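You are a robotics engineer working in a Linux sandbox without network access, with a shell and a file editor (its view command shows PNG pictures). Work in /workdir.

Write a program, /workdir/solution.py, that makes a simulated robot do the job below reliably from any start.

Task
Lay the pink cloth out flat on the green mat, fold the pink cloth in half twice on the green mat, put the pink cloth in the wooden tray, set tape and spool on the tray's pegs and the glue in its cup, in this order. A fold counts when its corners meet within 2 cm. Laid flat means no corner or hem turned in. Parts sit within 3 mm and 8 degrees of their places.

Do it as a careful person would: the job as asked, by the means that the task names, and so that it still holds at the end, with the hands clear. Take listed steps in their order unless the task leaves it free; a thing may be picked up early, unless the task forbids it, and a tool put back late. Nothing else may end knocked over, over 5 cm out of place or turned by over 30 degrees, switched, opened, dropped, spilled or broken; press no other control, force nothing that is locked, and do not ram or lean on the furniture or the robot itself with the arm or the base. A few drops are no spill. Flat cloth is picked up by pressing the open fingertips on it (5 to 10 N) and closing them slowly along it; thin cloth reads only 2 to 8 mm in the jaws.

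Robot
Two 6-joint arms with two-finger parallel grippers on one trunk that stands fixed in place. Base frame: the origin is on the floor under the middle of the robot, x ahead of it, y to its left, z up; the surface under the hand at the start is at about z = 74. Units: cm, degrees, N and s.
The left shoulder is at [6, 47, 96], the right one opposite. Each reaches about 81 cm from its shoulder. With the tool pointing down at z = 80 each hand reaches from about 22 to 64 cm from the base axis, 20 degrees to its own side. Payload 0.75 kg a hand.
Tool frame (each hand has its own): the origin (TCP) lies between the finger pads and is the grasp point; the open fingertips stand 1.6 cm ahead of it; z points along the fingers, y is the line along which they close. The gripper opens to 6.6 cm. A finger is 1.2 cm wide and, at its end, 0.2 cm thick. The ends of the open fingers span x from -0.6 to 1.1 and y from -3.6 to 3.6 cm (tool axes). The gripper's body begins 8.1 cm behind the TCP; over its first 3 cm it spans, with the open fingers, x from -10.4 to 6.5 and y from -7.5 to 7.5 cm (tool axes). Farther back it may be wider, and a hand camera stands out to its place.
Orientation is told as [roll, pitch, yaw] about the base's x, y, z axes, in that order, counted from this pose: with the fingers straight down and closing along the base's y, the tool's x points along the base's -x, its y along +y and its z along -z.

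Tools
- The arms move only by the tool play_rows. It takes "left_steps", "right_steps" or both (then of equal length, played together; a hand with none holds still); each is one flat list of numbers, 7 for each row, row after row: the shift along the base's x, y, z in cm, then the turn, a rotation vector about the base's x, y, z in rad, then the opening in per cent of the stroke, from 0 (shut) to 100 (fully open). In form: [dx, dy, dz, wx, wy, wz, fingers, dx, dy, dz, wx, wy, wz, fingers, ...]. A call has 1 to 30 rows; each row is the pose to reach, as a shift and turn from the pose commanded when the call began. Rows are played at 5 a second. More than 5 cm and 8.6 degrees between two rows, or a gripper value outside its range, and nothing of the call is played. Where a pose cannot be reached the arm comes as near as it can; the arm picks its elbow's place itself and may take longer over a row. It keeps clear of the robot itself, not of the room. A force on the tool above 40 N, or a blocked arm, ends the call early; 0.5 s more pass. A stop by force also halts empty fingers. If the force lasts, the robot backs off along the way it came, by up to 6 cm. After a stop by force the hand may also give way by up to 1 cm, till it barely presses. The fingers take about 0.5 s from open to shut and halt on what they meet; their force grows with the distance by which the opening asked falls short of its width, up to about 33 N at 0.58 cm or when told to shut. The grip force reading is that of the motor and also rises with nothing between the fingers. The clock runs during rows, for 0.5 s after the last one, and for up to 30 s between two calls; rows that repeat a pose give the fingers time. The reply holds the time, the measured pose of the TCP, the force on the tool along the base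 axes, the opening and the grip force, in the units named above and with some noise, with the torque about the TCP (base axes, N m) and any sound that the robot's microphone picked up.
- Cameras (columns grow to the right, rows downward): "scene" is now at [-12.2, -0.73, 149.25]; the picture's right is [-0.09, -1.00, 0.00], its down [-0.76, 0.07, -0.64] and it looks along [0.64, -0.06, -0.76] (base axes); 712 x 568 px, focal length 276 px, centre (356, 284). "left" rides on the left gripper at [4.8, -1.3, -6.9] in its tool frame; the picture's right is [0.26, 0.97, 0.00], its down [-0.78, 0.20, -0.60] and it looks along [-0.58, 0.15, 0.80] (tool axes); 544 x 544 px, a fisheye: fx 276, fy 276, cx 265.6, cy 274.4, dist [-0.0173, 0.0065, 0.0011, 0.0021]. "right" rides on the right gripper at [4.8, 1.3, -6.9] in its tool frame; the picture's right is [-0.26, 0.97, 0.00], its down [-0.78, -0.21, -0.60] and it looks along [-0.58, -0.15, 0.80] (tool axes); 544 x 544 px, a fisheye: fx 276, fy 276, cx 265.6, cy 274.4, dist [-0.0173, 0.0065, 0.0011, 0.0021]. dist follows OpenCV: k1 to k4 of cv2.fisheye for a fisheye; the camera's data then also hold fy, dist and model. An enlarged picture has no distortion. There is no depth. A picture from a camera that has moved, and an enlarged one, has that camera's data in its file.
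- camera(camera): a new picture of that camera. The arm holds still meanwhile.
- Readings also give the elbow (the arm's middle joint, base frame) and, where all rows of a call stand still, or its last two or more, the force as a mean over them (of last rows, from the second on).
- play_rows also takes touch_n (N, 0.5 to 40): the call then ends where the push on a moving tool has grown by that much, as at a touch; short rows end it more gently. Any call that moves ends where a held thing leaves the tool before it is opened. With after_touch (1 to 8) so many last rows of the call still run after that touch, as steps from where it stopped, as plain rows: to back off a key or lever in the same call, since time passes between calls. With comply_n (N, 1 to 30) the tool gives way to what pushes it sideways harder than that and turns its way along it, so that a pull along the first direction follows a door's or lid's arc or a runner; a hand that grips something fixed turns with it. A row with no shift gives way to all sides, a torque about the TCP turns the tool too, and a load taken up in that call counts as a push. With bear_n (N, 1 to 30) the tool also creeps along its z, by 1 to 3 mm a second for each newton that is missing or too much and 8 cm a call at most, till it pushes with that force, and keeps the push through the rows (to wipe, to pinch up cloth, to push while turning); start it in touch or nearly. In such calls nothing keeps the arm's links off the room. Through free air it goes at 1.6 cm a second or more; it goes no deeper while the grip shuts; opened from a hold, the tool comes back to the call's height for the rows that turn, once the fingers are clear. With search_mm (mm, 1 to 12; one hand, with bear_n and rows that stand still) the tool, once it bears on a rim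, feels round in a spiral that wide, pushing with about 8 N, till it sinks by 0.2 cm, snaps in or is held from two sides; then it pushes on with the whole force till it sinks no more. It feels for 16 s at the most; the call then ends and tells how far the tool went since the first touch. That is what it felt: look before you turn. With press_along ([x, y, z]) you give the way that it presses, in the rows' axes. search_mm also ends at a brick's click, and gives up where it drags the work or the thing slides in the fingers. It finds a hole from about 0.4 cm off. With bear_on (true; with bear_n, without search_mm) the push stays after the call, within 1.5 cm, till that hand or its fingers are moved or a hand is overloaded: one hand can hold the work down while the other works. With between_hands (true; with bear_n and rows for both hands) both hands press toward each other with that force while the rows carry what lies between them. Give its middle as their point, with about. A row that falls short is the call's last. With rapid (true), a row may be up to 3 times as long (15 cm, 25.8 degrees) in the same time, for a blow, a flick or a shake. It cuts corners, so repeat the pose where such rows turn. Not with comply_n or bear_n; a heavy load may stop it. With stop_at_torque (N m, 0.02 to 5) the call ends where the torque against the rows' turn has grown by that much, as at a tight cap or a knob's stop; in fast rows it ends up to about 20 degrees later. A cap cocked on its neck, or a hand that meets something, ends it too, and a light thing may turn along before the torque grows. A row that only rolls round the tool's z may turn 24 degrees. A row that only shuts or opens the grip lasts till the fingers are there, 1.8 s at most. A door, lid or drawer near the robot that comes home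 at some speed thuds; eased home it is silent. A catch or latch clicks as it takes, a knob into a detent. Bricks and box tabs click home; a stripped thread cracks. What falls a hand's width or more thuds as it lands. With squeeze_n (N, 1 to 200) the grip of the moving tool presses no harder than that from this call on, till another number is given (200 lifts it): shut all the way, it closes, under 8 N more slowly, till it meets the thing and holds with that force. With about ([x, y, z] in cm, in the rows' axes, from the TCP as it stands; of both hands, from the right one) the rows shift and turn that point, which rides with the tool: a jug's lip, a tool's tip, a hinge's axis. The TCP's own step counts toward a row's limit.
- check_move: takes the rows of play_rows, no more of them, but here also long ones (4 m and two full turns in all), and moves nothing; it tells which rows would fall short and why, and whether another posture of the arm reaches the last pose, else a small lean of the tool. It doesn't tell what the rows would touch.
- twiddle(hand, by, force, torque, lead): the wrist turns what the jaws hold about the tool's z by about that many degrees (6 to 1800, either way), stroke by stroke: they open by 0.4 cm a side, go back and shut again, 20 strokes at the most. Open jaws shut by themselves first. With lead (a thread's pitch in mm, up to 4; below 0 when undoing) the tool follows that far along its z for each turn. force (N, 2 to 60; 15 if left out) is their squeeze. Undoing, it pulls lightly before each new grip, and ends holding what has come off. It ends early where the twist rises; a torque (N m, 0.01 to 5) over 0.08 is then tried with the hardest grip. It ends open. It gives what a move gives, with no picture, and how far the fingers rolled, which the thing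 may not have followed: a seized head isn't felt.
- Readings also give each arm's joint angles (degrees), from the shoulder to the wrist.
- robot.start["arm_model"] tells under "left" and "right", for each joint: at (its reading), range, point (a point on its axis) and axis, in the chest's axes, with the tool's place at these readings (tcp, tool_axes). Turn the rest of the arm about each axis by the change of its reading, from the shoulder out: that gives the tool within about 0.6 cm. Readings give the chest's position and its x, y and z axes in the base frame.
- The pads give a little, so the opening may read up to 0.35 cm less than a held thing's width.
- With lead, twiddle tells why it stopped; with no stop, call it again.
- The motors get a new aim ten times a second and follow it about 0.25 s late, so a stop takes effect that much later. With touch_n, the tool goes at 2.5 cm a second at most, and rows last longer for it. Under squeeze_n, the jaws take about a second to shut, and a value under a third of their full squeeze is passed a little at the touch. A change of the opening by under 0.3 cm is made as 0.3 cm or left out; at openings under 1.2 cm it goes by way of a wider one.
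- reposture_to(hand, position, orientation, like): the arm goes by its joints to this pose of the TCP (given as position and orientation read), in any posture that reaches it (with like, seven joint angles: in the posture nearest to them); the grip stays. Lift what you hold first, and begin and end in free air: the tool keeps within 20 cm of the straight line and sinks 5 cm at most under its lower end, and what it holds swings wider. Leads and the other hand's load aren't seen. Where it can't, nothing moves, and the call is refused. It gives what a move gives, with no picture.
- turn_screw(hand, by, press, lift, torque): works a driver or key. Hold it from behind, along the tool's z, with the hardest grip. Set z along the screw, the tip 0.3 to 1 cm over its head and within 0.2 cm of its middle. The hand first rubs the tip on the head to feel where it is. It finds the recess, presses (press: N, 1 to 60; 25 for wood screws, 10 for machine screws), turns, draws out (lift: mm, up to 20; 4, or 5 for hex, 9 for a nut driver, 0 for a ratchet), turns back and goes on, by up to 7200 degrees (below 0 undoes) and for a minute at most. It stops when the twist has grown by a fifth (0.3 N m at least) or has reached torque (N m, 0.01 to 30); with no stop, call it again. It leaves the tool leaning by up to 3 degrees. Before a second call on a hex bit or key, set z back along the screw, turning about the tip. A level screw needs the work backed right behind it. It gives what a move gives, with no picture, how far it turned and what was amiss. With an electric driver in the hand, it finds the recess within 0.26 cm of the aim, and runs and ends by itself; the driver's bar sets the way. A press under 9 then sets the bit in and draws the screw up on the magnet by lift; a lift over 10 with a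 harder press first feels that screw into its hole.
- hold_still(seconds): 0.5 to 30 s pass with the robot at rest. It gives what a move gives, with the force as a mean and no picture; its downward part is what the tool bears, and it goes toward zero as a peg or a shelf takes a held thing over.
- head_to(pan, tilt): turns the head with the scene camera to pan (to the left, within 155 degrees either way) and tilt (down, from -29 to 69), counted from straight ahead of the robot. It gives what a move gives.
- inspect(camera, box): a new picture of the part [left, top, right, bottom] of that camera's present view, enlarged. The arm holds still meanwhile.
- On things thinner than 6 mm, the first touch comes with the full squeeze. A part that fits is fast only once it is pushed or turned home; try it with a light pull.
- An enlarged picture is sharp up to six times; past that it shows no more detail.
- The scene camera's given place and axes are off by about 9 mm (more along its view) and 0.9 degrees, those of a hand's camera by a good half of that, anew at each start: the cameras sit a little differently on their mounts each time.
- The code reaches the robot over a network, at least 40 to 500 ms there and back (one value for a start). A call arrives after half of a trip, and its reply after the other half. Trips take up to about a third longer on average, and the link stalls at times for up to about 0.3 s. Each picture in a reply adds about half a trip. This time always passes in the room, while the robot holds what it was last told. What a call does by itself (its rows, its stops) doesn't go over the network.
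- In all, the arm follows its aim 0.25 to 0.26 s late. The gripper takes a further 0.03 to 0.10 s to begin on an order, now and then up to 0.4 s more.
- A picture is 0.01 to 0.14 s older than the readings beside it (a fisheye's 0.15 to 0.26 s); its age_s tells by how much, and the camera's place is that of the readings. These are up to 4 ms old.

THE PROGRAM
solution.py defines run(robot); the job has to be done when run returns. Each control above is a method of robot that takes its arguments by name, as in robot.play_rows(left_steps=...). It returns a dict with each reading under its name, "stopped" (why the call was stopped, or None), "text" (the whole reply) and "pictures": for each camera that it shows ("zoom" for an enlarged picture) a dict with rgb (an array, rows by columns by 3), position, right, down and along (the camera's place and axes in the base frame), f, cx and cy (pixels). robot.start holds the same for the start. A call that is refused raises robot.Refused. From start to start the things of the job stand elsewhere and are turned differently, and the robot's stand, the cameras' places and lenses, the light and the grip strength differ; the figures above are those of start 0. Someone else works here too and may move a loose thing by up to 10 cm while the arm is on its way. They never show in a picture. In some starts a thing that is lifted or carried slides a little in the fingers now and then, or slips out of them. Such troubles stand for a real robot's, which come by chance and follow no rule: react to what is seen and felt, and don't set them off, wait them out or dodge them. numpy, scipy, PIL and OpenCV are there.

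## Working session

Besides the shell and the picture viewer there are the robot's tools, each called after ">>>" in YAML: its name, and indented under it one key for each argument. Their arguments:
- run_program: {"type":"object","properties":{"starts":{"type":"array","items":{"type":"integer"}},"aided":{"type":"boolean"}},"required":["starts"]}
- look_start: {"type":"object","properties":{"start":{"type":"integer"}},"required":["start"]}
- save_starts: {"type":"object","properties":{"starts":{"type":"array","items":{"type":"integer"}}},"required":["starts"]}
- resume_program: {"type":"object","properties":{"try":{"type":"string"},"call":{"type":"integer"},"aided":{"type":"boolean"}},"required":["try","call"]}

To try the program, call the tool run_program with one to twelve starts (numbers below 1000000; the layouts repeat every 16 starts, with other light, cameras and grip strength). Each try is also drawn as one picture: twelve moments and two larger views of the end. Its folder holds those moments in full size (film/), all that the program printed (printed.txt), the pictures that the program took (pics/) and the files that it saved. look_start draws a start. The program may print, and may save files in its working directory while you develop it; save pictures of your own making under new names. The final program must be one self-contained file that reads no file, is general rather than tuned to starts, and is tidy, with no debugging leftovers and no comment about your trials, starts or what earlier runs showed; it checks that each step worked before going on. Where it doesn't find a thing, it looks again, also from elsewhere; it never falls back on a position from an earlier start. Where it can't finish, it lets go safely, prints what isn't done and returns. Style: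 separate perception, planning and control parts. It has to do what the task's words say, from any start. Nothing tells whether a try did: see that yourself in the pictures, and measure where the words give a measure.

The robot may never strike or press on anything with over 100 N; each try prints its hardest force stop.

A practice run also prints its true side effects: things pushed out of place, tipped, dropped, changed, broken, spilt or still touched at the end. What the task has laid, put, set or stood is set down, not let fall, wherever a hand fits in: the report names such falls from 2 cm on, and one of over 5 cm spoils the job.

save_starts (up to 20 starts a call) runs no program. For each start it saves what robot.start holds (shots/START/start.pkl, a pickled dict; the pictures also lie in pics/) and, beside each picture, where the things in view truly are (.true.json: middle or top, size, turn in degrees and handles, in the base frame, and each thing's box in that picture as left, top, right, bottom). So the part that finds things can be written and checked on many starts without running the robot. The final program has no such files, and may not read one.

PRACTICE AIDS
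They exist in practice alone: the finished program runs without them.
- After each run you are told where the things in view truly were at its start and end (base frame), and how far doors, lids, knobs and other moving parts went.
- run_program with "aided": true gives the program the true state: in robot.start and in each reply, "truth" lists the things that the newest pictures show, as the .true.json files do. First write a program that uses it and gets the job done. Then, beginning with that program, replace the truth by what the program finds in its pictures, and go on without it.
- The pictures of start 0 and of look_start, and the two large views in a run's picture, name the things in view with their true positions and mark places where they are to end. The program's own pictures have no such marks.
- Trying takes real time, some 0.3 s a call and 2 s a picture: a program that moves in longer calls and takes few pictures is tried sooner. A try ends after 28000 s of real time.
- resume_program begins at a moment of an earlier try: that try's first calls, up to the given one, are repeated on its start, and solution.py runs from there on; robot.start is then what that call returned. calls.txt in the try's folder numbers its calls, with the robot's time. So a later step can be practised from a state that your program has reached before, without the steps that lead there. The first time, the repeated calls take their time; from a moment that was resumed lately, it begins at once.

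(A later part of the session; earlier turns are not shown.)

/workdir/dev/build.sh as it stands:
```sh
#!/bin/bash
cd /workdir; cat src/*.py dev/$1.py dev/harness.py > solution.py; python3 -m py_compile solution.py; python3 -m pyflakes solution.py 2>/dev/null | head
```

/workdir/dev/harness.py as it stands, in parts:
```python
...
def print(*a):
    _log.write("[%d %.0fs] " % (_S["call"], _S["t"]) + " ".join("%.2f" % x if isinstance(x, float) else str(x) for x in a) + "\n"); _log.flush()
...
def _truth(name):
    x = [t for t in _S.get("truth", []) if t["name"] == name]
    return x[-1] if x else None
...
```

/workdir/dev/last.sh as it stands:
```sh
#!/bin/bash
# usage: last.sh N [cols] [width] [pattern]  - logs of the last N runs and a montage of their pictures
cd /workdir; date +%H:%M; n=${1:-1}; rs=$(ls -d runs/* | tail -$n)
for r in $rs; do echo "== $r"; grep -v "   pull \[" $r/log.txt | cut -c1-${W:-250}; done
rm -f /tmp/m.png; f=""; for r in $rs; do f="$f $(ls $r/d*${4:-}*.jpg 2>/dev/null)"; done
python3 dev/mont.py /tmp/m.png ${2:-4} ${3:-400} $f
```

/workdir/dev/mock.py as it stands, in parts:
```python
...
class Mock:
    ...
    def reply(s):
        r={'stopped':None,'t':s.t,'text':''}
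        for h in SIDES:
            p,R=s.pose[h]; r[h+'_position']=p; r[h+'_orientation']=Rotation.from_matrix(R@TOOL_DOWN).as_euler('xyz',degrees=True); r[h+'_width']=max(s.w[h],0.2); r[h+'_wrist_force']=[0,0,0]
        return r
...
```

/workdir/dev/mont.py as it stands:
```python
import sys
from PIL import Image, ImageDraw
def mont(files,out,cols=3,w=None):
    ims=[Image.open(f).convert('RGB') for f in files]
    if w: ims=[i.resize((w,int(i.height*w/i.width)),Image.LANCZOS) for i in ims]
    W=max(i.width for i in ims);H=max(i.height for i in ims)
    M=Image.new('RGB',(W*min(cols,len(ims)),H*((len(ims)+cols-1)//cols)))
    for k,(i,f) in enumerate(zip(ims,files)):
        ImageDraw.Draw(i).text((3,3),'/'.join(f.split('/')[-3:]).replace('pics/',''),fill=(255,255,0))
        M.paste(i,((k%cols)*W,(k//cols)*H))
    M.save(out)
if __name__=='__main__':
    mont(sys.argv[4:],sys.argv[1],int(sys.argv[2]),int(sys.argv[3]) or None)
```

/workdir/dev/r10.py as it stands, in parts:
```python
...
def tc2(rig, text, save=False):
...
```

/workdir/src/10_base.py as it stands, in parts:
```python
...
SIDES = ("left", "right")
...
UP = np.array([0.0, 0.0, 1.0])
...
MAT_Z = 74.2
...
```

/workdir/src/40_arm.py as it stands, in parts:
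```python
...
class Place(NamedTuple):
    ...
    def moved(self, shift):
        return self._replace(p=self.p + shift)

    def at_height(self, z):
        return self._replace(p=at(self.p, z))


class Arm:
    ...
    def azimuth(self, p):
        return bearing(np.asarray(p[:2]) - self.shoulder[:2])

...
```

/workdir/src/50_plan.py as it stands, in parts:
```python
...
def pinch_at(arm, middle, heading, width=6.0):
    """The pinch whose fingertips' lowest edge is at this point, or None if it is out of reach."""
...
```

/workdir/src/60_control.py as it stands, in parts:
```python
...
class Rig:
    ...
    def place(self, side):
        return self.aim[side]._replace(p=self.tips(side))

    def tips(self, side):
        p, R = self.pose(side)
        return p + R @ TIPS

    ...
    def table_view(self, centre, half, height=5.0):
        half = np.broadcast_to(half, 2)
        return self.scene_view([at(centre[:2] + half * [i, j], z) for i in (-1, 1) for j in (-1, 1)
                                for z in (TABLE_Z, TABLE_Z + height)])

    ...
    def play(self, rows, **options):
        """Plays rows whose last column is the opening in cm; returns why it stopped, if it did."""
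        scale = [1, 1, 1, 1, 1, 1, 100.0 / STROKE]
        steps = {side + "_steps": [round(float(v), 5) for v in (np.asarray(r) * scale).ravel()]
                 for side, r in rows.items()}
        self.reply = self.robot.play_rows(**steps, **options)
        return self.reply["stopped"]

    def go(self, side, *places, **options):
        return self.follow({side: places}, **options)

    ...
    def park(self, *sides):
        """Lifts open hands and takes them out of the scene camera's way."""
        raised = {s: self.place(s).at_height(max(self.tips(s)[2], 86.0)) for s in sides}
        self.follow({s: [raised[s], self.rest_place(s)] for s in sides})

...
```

>>> resume_program:
  try: "049_start7"
  call: 63
  aided: true

```text
start 7: the program ran to its end; ended at 195 s after 32 calls; force stops 0; side effects: none; picture: runs/076_start7/film.png
truly, at the start (base frame, cm): pink cloth middle [47.5, 32.1, 76.5], its own corners [[36.7, 33.5, 74.3], [43.6, 27.7, 74.1], [43.6, 23.8, 74.6], [50.9, 37.3, 74.1]], 20% lying open; green mat top [49.0, -10.0, 74.2], turned -90.0 degrees; wooden tray top [56.0, -47.0, 74.5], turned -90.0 degrees; narrow green tape roll middle [29.9, -39.7, 74.8], turned -175.0 degrees; copper wire spool middle [30.6, -46.9, 76.0], turned 172.0 degrees; small white glue bottle middle [30.0, -54.9, 78.7], turned -167.0 degrees; wooden tray middle [51.5, -47.0, 75.7], turned -90.0 degrees
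truly, at the end (base frame, cm): pink cloth middle [41.6, -7.3, 74.5], its own corners [[49.3, 10.5, 74.3], [49.9, 10.0, 74.3], [49.8, -24.8, 74.9], [48.6, -23.8, 75.4]], 50% lying open; green mat top [49.0, -10.0, 74.2], turned -90.0 degrees; wooden tray top [56.0, -47.0, 74.5], turned -90.0 degrees; narrow green tape roll middle [29.9, -39.7, 74.8], turned -175.0 degrees; copper wire spool middle [30.6, -46.9, 76.0], turned 172.0 degrees; small white glue bottle middle [30.0, -54.9, 78.7], turned -167.0 degrees; wooden tray middle [51.5, -47.0, 75.7], turned -90.0 degrees
```

>>> resume_program:
  try: "049_start7"
  call: 63
  aided: true

```text
start 7: the program ran to its end; ended at 191 s after 28 calls; force stops 0; side effects: none; picture: runs/077_start7/film.png
truly, at the start (base frame, cm): pink cloth middle [47.5, 32.1, 76.5], its own corners [[36.7, 33.5, 74.3], [43.6, 27.7, 74.1], [43.6, 23.8, 74.6], [50.9, 37.3, 74.1]], 20% lying open; green mat top [49.0, -10.0, 74.2], turned -90.0 degrees; wooden tray top [56.0, -47.0, 74.5], turned -90.0 degrees; narrow green tape roll middle [29.9, -39.7, 74.8], turned -175.0 degrees; copper wire spool middle [30.6, -46.9, 76.0], turned 172.0 degrees; small white glue bottle middle [30.0, -54.9, 78.7], turned -167.0 degrees; wooden tray middle [51.5, -47.0, 75.7], turned -90.0 degrees
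truly, at the end (base frame, cm): pink cloth middle [41.3, -7.0, 74.4], its own corners [[48.1, 11.5, 74.3], [49.9, 10.1, 74.3], [49.4, -25.0, 74.3], [48.3, -22.2, 74.8]], 51% lying open; green mat top [49.0, -10.0, 74.2], turned -90.0 degrees; wooden tray top [56.0, -47.0, 74.5], turned -90.0 degrees; narrow green tape roll middle [29.9, -39.7, 74.8], turned -175.0 degrees; copper wire spool middle [30.6, -46.9, 76.0], turned 172.0 degrees; small white glue bottle middle [30.0, -54.9, 78.7], turned -167.0 degrees; wooden tray middle [51.5, -47.0, 75.7], turned -90.0 degrees
```

```bash
cd /workdir; W=200 dev/last.sh 3 3 400 | grep -v "look d"
```

```text
23:47
== runs/075_start7
[1 152s] g1(w)
[2 152s] corner errors [[-0.7684586229521031, -0.1749826644047392], [0.1891607732814755, -0.2310121420040936], [-0.23213565883008158, -0.6340145348950159], [0.7005120086935293, 0.19372467396437543]]
[4 158s]    land {'left': array([-0.1 ,  0.12, -0.02]), 'right': array([ 0.18, -0.27, -0.08])}
[5 160s]    land {'right': array([ 0.33,  0.35, -0.07])}
[6 163s]    land {'right': array([-0.16, -0.13,  0.02])}
[7 165s]    land {'right': array([-0.06,  0.15,  0.18])}
[8 166s]    pull ('left', 'right') span 29.7 [[-6.1, 5.7, 3.6], [-3.9, -2.5, 4.1]] [5.95, 6.01]
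[8 166s]    at [(array([-0.14,  0.08,  0.14]), 3.6), (array([-0.04,  0.16,  0.19]), 4.1)]
[9 168s]    pull ('left', 'right') span 29.4 [[-4.7, 5.8, 8.3], [-3.8, -2.9, 7.7]] [5.93, 6.03]
[9 168s]    at [(array([ 0.06, -0.13,  0.09]), 8.3), (array([0.09, 0.23, 0.17]), 7.7)]
[10 177s]    pull ('left', 'right') span 29.0 [[-3.9, 3.4, 9.1], [-3.3, -2.1, 9.4]] [0.26, 0.18]
[10 177s]    at [(array([ 0.13, -0.44,  0.08]), 9.1), (array([0.45, 0.36, 0.16]), 9.4)]
[12 180s]   TC hang far-near L [-1.1 -1.5 -1. ] R [ 0.2 -1.8  0. ] nearL [44.55 13.99  3.4 ] nearR [ 44.35 -20.71   1.7 ] tips [array([44.2, 10.5, 17.1]), array([ 45.4, -19.9,  17.3])] [0.23, 0.18]
[14 183s]   TC start far-near L [-0.8 -1.3 -1.2] R [ 0.2 -2.   0. ] nearL [55.75 13.19  3.1 ] nearR [ 54.55 -21.21   1.4 ] tips [array([54.8,  9.7, 16.9]), array([ 54.9, -20.4,  17.1])] [0.23, 0.18]
[16 185s]   TC z 14 far-near L [ 2.4 -1.9 -0.3] R [ 0.6 -1.9 -0.9] nearL [50.65 13.79  0.3 ] nearR [ 54.05 -20.81   0.9 ] tips [array([51.4, 10. , 14. ]), array([ 51.9, -20.4,  13.5])] [0.23, 0.18]
[18 186s]   TC z 10 far-near L [ 3.  -1.8 -0.1] R [ 0.9 -1.8 -0.5] nearL [50.15 13.49  0.  ] nearR [ 54.45 -21.11   0.8 ] tips [array([48.3,  9.9, 10. ]), array([ 48.6, -20.6,  10.7])] [0.23, 0.18]
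[20 188s]   TC z 7 far-near L [ 4.2 -1.6  0. ] R [ 0.9 -2.  -0.1] nearL [50.45 13.69  0.  ] nearR [ 54.05 -20.81   1.  ] tips [array([45.1, 10. ,  7.1]), array([ 45.3, -20.5,   7.2])] [0.23, 0.18]
[22 190s]   TC z 4 far-near L [ 4.3 -1.6  0. ] R [ 0.9 -2.  -0.1] nearL [50.35 13.69  0.  ] nearR [ 54.05 -20.81   1.  ] tips [array([41.7,  9.8,  4. ]), array([ 42.2, -20.7,   4. ])] [0.23, 0.18]
[24 192s]   TC end far-near L [ 2.  -1.4  0. ] R [ 0.3 -2.  -0.2] nearL [49.95 13.29  0.  ] nearR [ 51.05 -21.01   1.1 ] tips [array([36.3,  9.9,  1. ]), array([ 36.7, -20.6,   1.1])] [0.23, 0.18]
[29 200s]   TC free far-near L [ 1.9 -1.3  0. ] R [ 0.2 -2.  -0.2] nearL [50.25 13.59  0.  ] nearR [ 50.45 -20.71   1.1 ] tips [array([32.9, 42.9, 28.4]), array([ 33. , -42.8,  27.8])] [2.55, 2.5]
[30 200s]   folded? 1 flaw 1.22 cover 0.482 sides [16.67 35.42 16.8  36.22] diag [39.28 39.79] dents [0.23 0.48 0.06 0.28] cham [ 1.49  2.07 -0.02  0.4 ] ext 21.5 TRUE gap 2.3 rel [[15.4, 0.4, 0.0], [
[30 200s] STRIP
[30 200s] real time 123
== runs/076_start7
[1 152s] g1(w,path="arc",drag=0.5,roll=45.0,low=1.5)
[2 152s] corner errors [[-0.7684586229521031, -0.1749826644047392], [0.1891607732814755, -0.2310121420040936], [-0.23213565883008158, -0.6340145348950159], [0.7005120086935293, 0.19372467396437543]]
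[4 158s]    land {'left': array([-0.23, -0.05, -0.01]), 'right': array([ 0.37, -0.05,  0.08])}
[5 160s]    land {'left': array([ 0.09,  0.19, -0.04]), 'right': array([ 0.12,  0.11, -0.27])}
[6 163s]    land {'right': array([-0.16,  0.08,  0.21])}
[7 165s]    land {'right': array([ 0.02, -0.04, -0.1 ])}
[8 166s]    pull ('left', 'right') span 29.9 [[-3.7, 4.2, 3.9], [-7.1, -4.2, 9.5]] [5.95, 6.03]
[8 166s]    at [(array([0.13, 0.1 , 0.1 ]), 3.9), (array([ 0.15, -0.01,  0.14]), 9.5)]
[9 168s]    pull ('left', 'right') span 29.8 [[-4.7, 5.2, 9.3], [-4.5, -2.3, 8.9]] [5.95, 6.03]
[9 168s]    at [(array([0.21, 0.02, 0.09]), 9.3), (array([0.2 , 0.02, 0.14]), 8.9)]
[10 171s]    pull ('left', 'right') span 29.5 [[-7.7, 6.7, 9.6], [-2.2, -2.2, 8.5]] [0.18, 0.16]
[10 171s]    at [(array([ 0.26, -0.21,  0.08]), 9.6), (array([0.34, 0.1 , 0.14]), 8.5)]
[12 174s]   TC hang far-near L [ 0.3 -0.5  0.8] R [ 0.8 -0.8  0.1] nearL [43.25 12.59  0.9 ] nearR [ 44.75 -21.91   2.2 ] tips [array([44.6, 10.7, 17. ]), array([ 45.4, -20.1,  17.8])] [0.18, 0.16]
[14 176s]   TC start far-near L [ 0.4 -0.2  1.3] R [ 1.2 -0.8  0.2] nearL [50.65 11.99  0.8 ] nearR [ 51.35 -22.41   1.6 ] tips [array([50.9, 10. , 16.9]), array([ 51.7, -20.8,  17.3])] [0.18, 0.16]
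[16 178s]   TC z 15 far-near L [ 0.6 -0.5  0.8] R [ 0.7 -1.1 -0.3] nearL [50.25 12.59  0.  ] nearR [ 51.55 -21.51   0.3 ] tips [array([51.2, 10.2, 15.5]), array([ 51.5, -20.7,  14.8])] [0.18, 0.16]
[18 180s]   TC z 14 far-near L [ 1.  -0.4  0. ] R [ 0.4 -0.8 -0.8] nearL [50.65 12.39  0.  ] nearR [ 50.95 -22.31   1.  ] tips [array([46.4, 10.2, 13.6]), array([ 46.6, -20.8,  13.9])] [0.18, 0.16]
[20 182s]   TC z 12 far-near L [ 0.6 -0.4  0. ] R [ 1.  -0.9 -1. ] nearL [49.25 12.49  0.  ] nearR [ 48.55 -22.11   1.  ] tips [array([41.6, 10.1, 12. ]), array([ 41.9, -20.8,  11.8])] [0.18, 0.16]
[22 184s]   TC z 8 far-near L [ 0.7 -0.4  0. ] R [ 1.2 -0.9 -0.6] nearL [49.05 12.39  0.  ] nearR [ 48.35 -22.01   1.1 ] tips [array([38.4,  9.9,  8.4]), array([ 38.4, -20.9,   8. ])] [0.18, 0.16]
[24 185s]   TC z 4 far-near L [ 0.5 -0.5  0. ] R [ 1.2 -0.9 -0.6] nearL [49.05 12.39  0.  ] nearR [ 48.35 -22.11   1.1 ] tips [array([36.6,  9.8,  3.8]), array([ 36.9, -20.9,   4.1])] [0.18, 0.16]
[26 187s]   TC end far-near L [ 0.5 -0.5  0. ] R [ 1.2 -1.  -0.6] nearL [49.05 12.39  0.  ] nearR [ 48.25 -22.01   1.1 ] tips [array([36.4,  9.7,  1.4]), array([ 37. , -20.8,   1.5])] [0.18, 0.16]
[31 194s]   TC free far-near L [ 0.6 -0.5  0. ] R [ 1.2 -1.  -0.5] nearL [48.95 12.39  0.  ] nearR [ 48.25 -21.91   1.1 ] tips [array([32.9, 42.8, 28.2]), array([ 32.5, -43.1,  27.8])] [2.47, 2.47]
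[32 194s]   folded? 1 flaw 0.62 cover 0.480 sides [16.39 35.3  17.01 34.95] diag [38.82 38.96] dents [0.06 0.19 0.06 0.51] cham [0.49 0.22 0.59 0.48] ext 20.3 TRUE gap 1.6 rel [[16.4, 0.4, 0.0], [17.0
[32 194s] STRIP
[32 194s] real time 88
== runs/077_start7
[1 152s] g1(w,drag=9.0,roll=50.0,crease=33.0,low=1.5)
[2 152s] corner errors [[-0.7684586229521031, -0.1749826644047392], [0.1891607732814755, -0.2310121420040936], [-0.23213565883008158, -0.6340145348950159], [0.7005120086935293, 0.19372467396437543]]
[4 158s]    land {'left': array([-0.12,  0.04,  0.06]), 'right': array([-0.05, -0.22, -0.19])}
[5 160s]    land {'left': array([-0.03,  0.01, -0.1 ])}
[6 161s]    pull ('left', 'right') span 30.0 [[-6.2, 7.1, 5.2], [-6.5, -3.5, 9.8]] [5.93, 5.98]
[6 161s]    at [(array([-0.06,  0.02,  0.14]), 5.2), (array([ 0.05, -0.17,  0.18]), 9.8)]
[7 164s]    pull ('left', 'right') span 29.7 [[-8.0, 7.6, 9.5], [-4.3, -3.0, 9.3]] [5.95, 5.98]
[7 164s]    at [(array([ 0.19, -0.23,  0.1 ]), 9.5), (array([ 0.07, -0.16,  0.17]), 9.3)]
[8 167s]    STOP stopped in row 6 (right hand): the held thing left the tool; the commanded pose is now the measured one
[8 167s]    pull ('left', 'right') span 29.6 [[-3.2, 3.1, 2.0], [2.8, 1.2, 4.1]] [0.91, 0.78]
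[8 167s]    at [(array([ 0.29, -0.42,  0.11]), 2.0), (array([ 0.31, -0.19,  0.18]), 4.1)]
[10 170s]   TC hang far-near L [-0.9 -1.7 -0.9] R [ 0.6 -1.8  0.2] nearL [44.45 14.09  4.3 ] nearR [ 46.25 -20.61   2.9 ] tips [array([44.9, 10.5, 18.1]), array([ 46.4, -19.9,  18.6])] [0.23, 0.18]
[12 173s]   TC start far-near L [-0.7 -1.6 -1.1] R [ 0.5 -1.9  0.3] nearL [57.55 13.59  3.3 ] nearR [ 58.85 -20.71   1.4 ] tips [array([57.6,  9.9, 17.1]), array([ 58.2, -20.4,  17.1])] [0.23, 0.18]
[14 175s]   TC z 14 far-near L [ 2.  -2.1  0. ] R [ 0.7 -2.  -0.9] nearL [53.45 13.89  0.  ] nearR [ 57.65 -20.71   0.9 ] tips [array([54.4, 10.1, 13.6]), array([ 54.3, -20.6,  13.3])] [0.23, 0.18]
[16 176s]   TC z 10 far-near L [ 1.4 -2.4  0. ] R [ 1.  -2.2 -0.4] nearL [53.95 13.69  0.  ] nearR [ 57.55 -20.71   1.  ] tips [array([51.4, 10.1, 10.3]), array([ 51.7, -20.7,  10.7])] [0.23, 0.18]
[18 178s]   TC z 7 far-near L [ 1.3 -2.4  0. ] R [ 1.  -2.1 -0.2] nearL [54.05 13.79  0.  ] nearR [ 57.25 -20.61   1.1 ] tips [array([47.9, 10. ,  7.5]), array([ 48.2, -20.9,   6.9])] [0.23, 0.18]
[20 180s]   TC z 4 far-near L [ 1.2 -2.4  0. ] R [ 1.  -2.2 -0.3] nearL [54.05 13.89  0.  ] nearR [ 57.15 -20.51   1.1 ] tips [array([44.8, 10.1,  4.1]), array([ 45.3, -20.7,   4.3])] [0.23, 0.18]
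[22 182s]   TC end far-near L [ 1.9 -1.4  0. ] R [ 1.1 -2.8 -0.5] nearL [47.75 13.39  0.  ] nearR [ 47.95 -20.31   0.5 ] tips [array([34.3,  9.9,  1.7]), array([ 34.9, -20.9,   1.9])] [0.23, 0.18]
[27 190s]   TC free far-near L [ 1.8 -1.4  0. ] R [ 1.1 -2.8 -0.5] nearL [47.75 13.39  0.  ] nearR [ 47.95 -20.31   0.5 ] tips [array([32.9, 43. , 28.3]), array([ 32.5, -42.9,  27.7])] [2.55, 2.47]
[28 190s]   folded? 1 flaw 0.98 cover 0.481 sides [16.38 35.67 17.05 35.98] diag [39.39 39.67] dents [0.17 0.49 0.06 0.49] cham [ 1.35  1.37 -0.06  1.21] ext 21.2 TRUE gap 3.0 rel [[15.3, 0.8, 0.0], [
[28 190s] STRIP
[28 190s] real time 70
```

```bash
cd /workdir; cat >> dev/r10.py <<'EOF'

def pd(w, tests):
    rig = w.rig; tc2(rig, "before")
    for side, xy, move, force, width, roll in tests:
        pin = pinch_at(rig.arms[side], np.array(xy, float), rig.arms[side].azimuth(xy), width); place = pin.place._replace(roll=roll)
        rig.go(side, rig.place(side).at_height(max(rig.tips(side)[2], MAT_Z + 5)), place.moved(4 * UP), place.moved(0.7 * UP), opening=width, settle=1)
        shares = np.r_[np.zeros(8), np.linspace(0, 1, 8)[1:], 1, 1]
        rig.play({side: np.c_[np.outer(shares, move), np.zeros((len(shares), 4)), np.full(len(shares), width)]}, bear_n=force, press_along=[0, 0, -1])
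        print("PD", side, xy, move, force, width, "went", rig.tips(side) - place.p, rig.reply[side + "_wrist_force"])
        rig.go(side, rig.place(side).moved(4 * UP), rig.place(side).moved([0, 0, 12]))
        rig.table_view(np.array([42.0, -5.0]), (16.0, 20.0), 14.0); print("     ", _truth("pink cloth")["own_corners"])
    rig.park(*SIDES); tc2(rig, "after", True)
EOF
cat > dev/queue <<'EOF'
pd(w,[("left",(37,8),(-2,0),1.0,0.0,0.0),("left",(35,8),(0,2),1.0,0.0,0.0),("left",(35,8),(-2,0),1.0,3.0,0.0),("left",(34,8),(0,2),5.0,0.0,0.0),("right",(41,-19),(-2,0),1.0,0.0,0.0),("right",(39,-19),(0,-2),1.0,0.0,30.0)])
EOF
dev/build.sh r10
```

```text
(no output)
```

>>> resume_program:
  try: "065_start7"
  call: 87
  aided: true

```text
start 7: the program ran to its end; ended at 251 s after 28 calls; force stops 0; side effects: none; picture: runs/078_start7/film.png
truly, at the start (base frame, cm): pink cloth middle [47.5, 32.1, 76.5], its own corners [[36.7, 33.5, 74.3], [43.6, 27.7, 74.1], [43.6, 23.8, 74.6], [50.9, 37.3, 74.1]], 20% lying open; green mat top [49.0, -10.0, 74.2], turned -90.0 degrees; wooden tray top [56.0, -47.0, 74.5], turned -90.0 degrees; narrow green tape roll middle [29.9, -39.7, 74.8], turned -175.0 degrees; copper wire spool middle [30.6, -46.9, 76.0], turned 172.0 degrees; small white glue bottle middle [30.0, -54.9, 78.7], turned -167.0 degrees; wooden tray middle [51.5, -47.0, 75.7], turned -90.0 degrees
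truly, at the end (base frame, cm): pink cloth middle [41.0, -4.4, 74.6], its own corners [[32.2, 13.5, 75.1], [31.7, 11.9, 74.6], [35.9, -23.2, 74.8], [33.5, -20.9, 74.3]], 46% lying open; green mat top [49.0, -10.0, 74.2], turned -90.0 degrees; wooden tray top [56.0, -47.0, 74.5], turned -90.0 degrees; narrow green tape roll middle [29.9, -39.7, 74.8], turned -175.0 degrees; copper wire spool middle [30.6, -46.9, 76.0], turned 172.0 degrees; small white glue bottle middle [30.0, -54.9, 78.7], turned -167.0 degrees; wooden tray middle [51.5, -47.0, 75.7], turned -90.0 degrees
```

```bash
cd /workdir; W=200 dev/last.sh 1 2 500 | grep -v "look d"
```

```text
23:50
== runs/078_start7
[1 195s] pd(w,[("left",(37,8),(-2,0),1.0,0.0,0.0),("left",(35,8),(0,2),1.0,0.0,0.0),("left",(35,8),(-2,0),1.0,3.0,0.0),("left",(34,8),(0,2),5.0,0.0,0.0),("right",(41,-19),(-2,0),1.0,0.0,0.0),("right",
[2 195s]   TC before L [0.3 1.5 0.4] R [-2.3  2.1 -0.5] L-R [-3.1  34.6   0.25] gap 36.6 at [34.55 12.09  0.7 ] [array([32.8, 43.2, 29.3]), array([ 32.9, -43.3,  28.9])] [2.5, 2.5]
[4 204s] PD left (37, 8) (-2, 0) 1.00 0.00 went [-2.03  0.25  0.18] [7.2, -6.8, 4.8]
[6 205s]       [[33.6, 10.2, 74.9], [33.3, 8.7, 74.6], [39.1, -26.2, 74.8], [36.7, -24.1, 74.3]]
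[8 212s] PD left (35, 8) (0, 2) 1.00 0.00 went [-0.49  1.38  0.17] [4.2, -8.3, 4.9]
[10 214s]       [[33.6, 11.6, 74.9], [33.2, 10.0, 74.5], [38.4, -25.1, 74.8], [35.9, -23.1, 74.3]]
[12 220s] PD left (35, 8) (-2, 0) 1.00 3.00 went [-1.26  0.48  0.18] [6.3, -6.7, 5.5]
[14 222s]       [[32.1, 11.8, 74.9], [31.8, 10.2, 74.5], [38.4, -24.6, 74.8], [35.8, -22.8, 74.3]]
[16 228s] PD left (34, 8) (0, 2) 5.00 0.00 went [-0.46  1.65  0.16] [3.7, -8.8, 7.9]
[18 230s]       [[32.1, 13.5, 75.0], [31.6, 11.9, 74.6], [37.3, -23.1, 74.8], [34.8, -21.2, 74.3]]
[20 237s] PD right (41, -19) (-2, 0) 1.00 0.00 went [-2.14 -0.48  0.2 ] [7.3, 3.8, 5.8]
[22 239s]       [[32.1, 13.5, 75.1], [31.7, 11.9, 74.6], [35.8, -23.0, 74.7], [33.4, -20.7, 74.3]]
[24 246s] PD right (39, -19) (0, -2) 1.00 0.00 went [ 0.19 -1.53  0.25] [5.6, 3.8, 4.5]
[26 247s]       [[32.2, 13.5, 75.1], [31.7, 11.9, 74.6], [35.9, -23.2, 74.8], [33.5, -20.9, 74.3]]
[28 251s]   TC after L [0.5 1.6 0.5] R [-2.4  2.3 -0.5] L-R [-2.75 34.75  0.3 ] gap 36.9 at [31.85 15.39  0.8 ] [array([32.3, 43.1, 27.9]), array([ 33.1, -43.2,  28.2])] [0.0, 0.0]
[28 251s] real time 75
```

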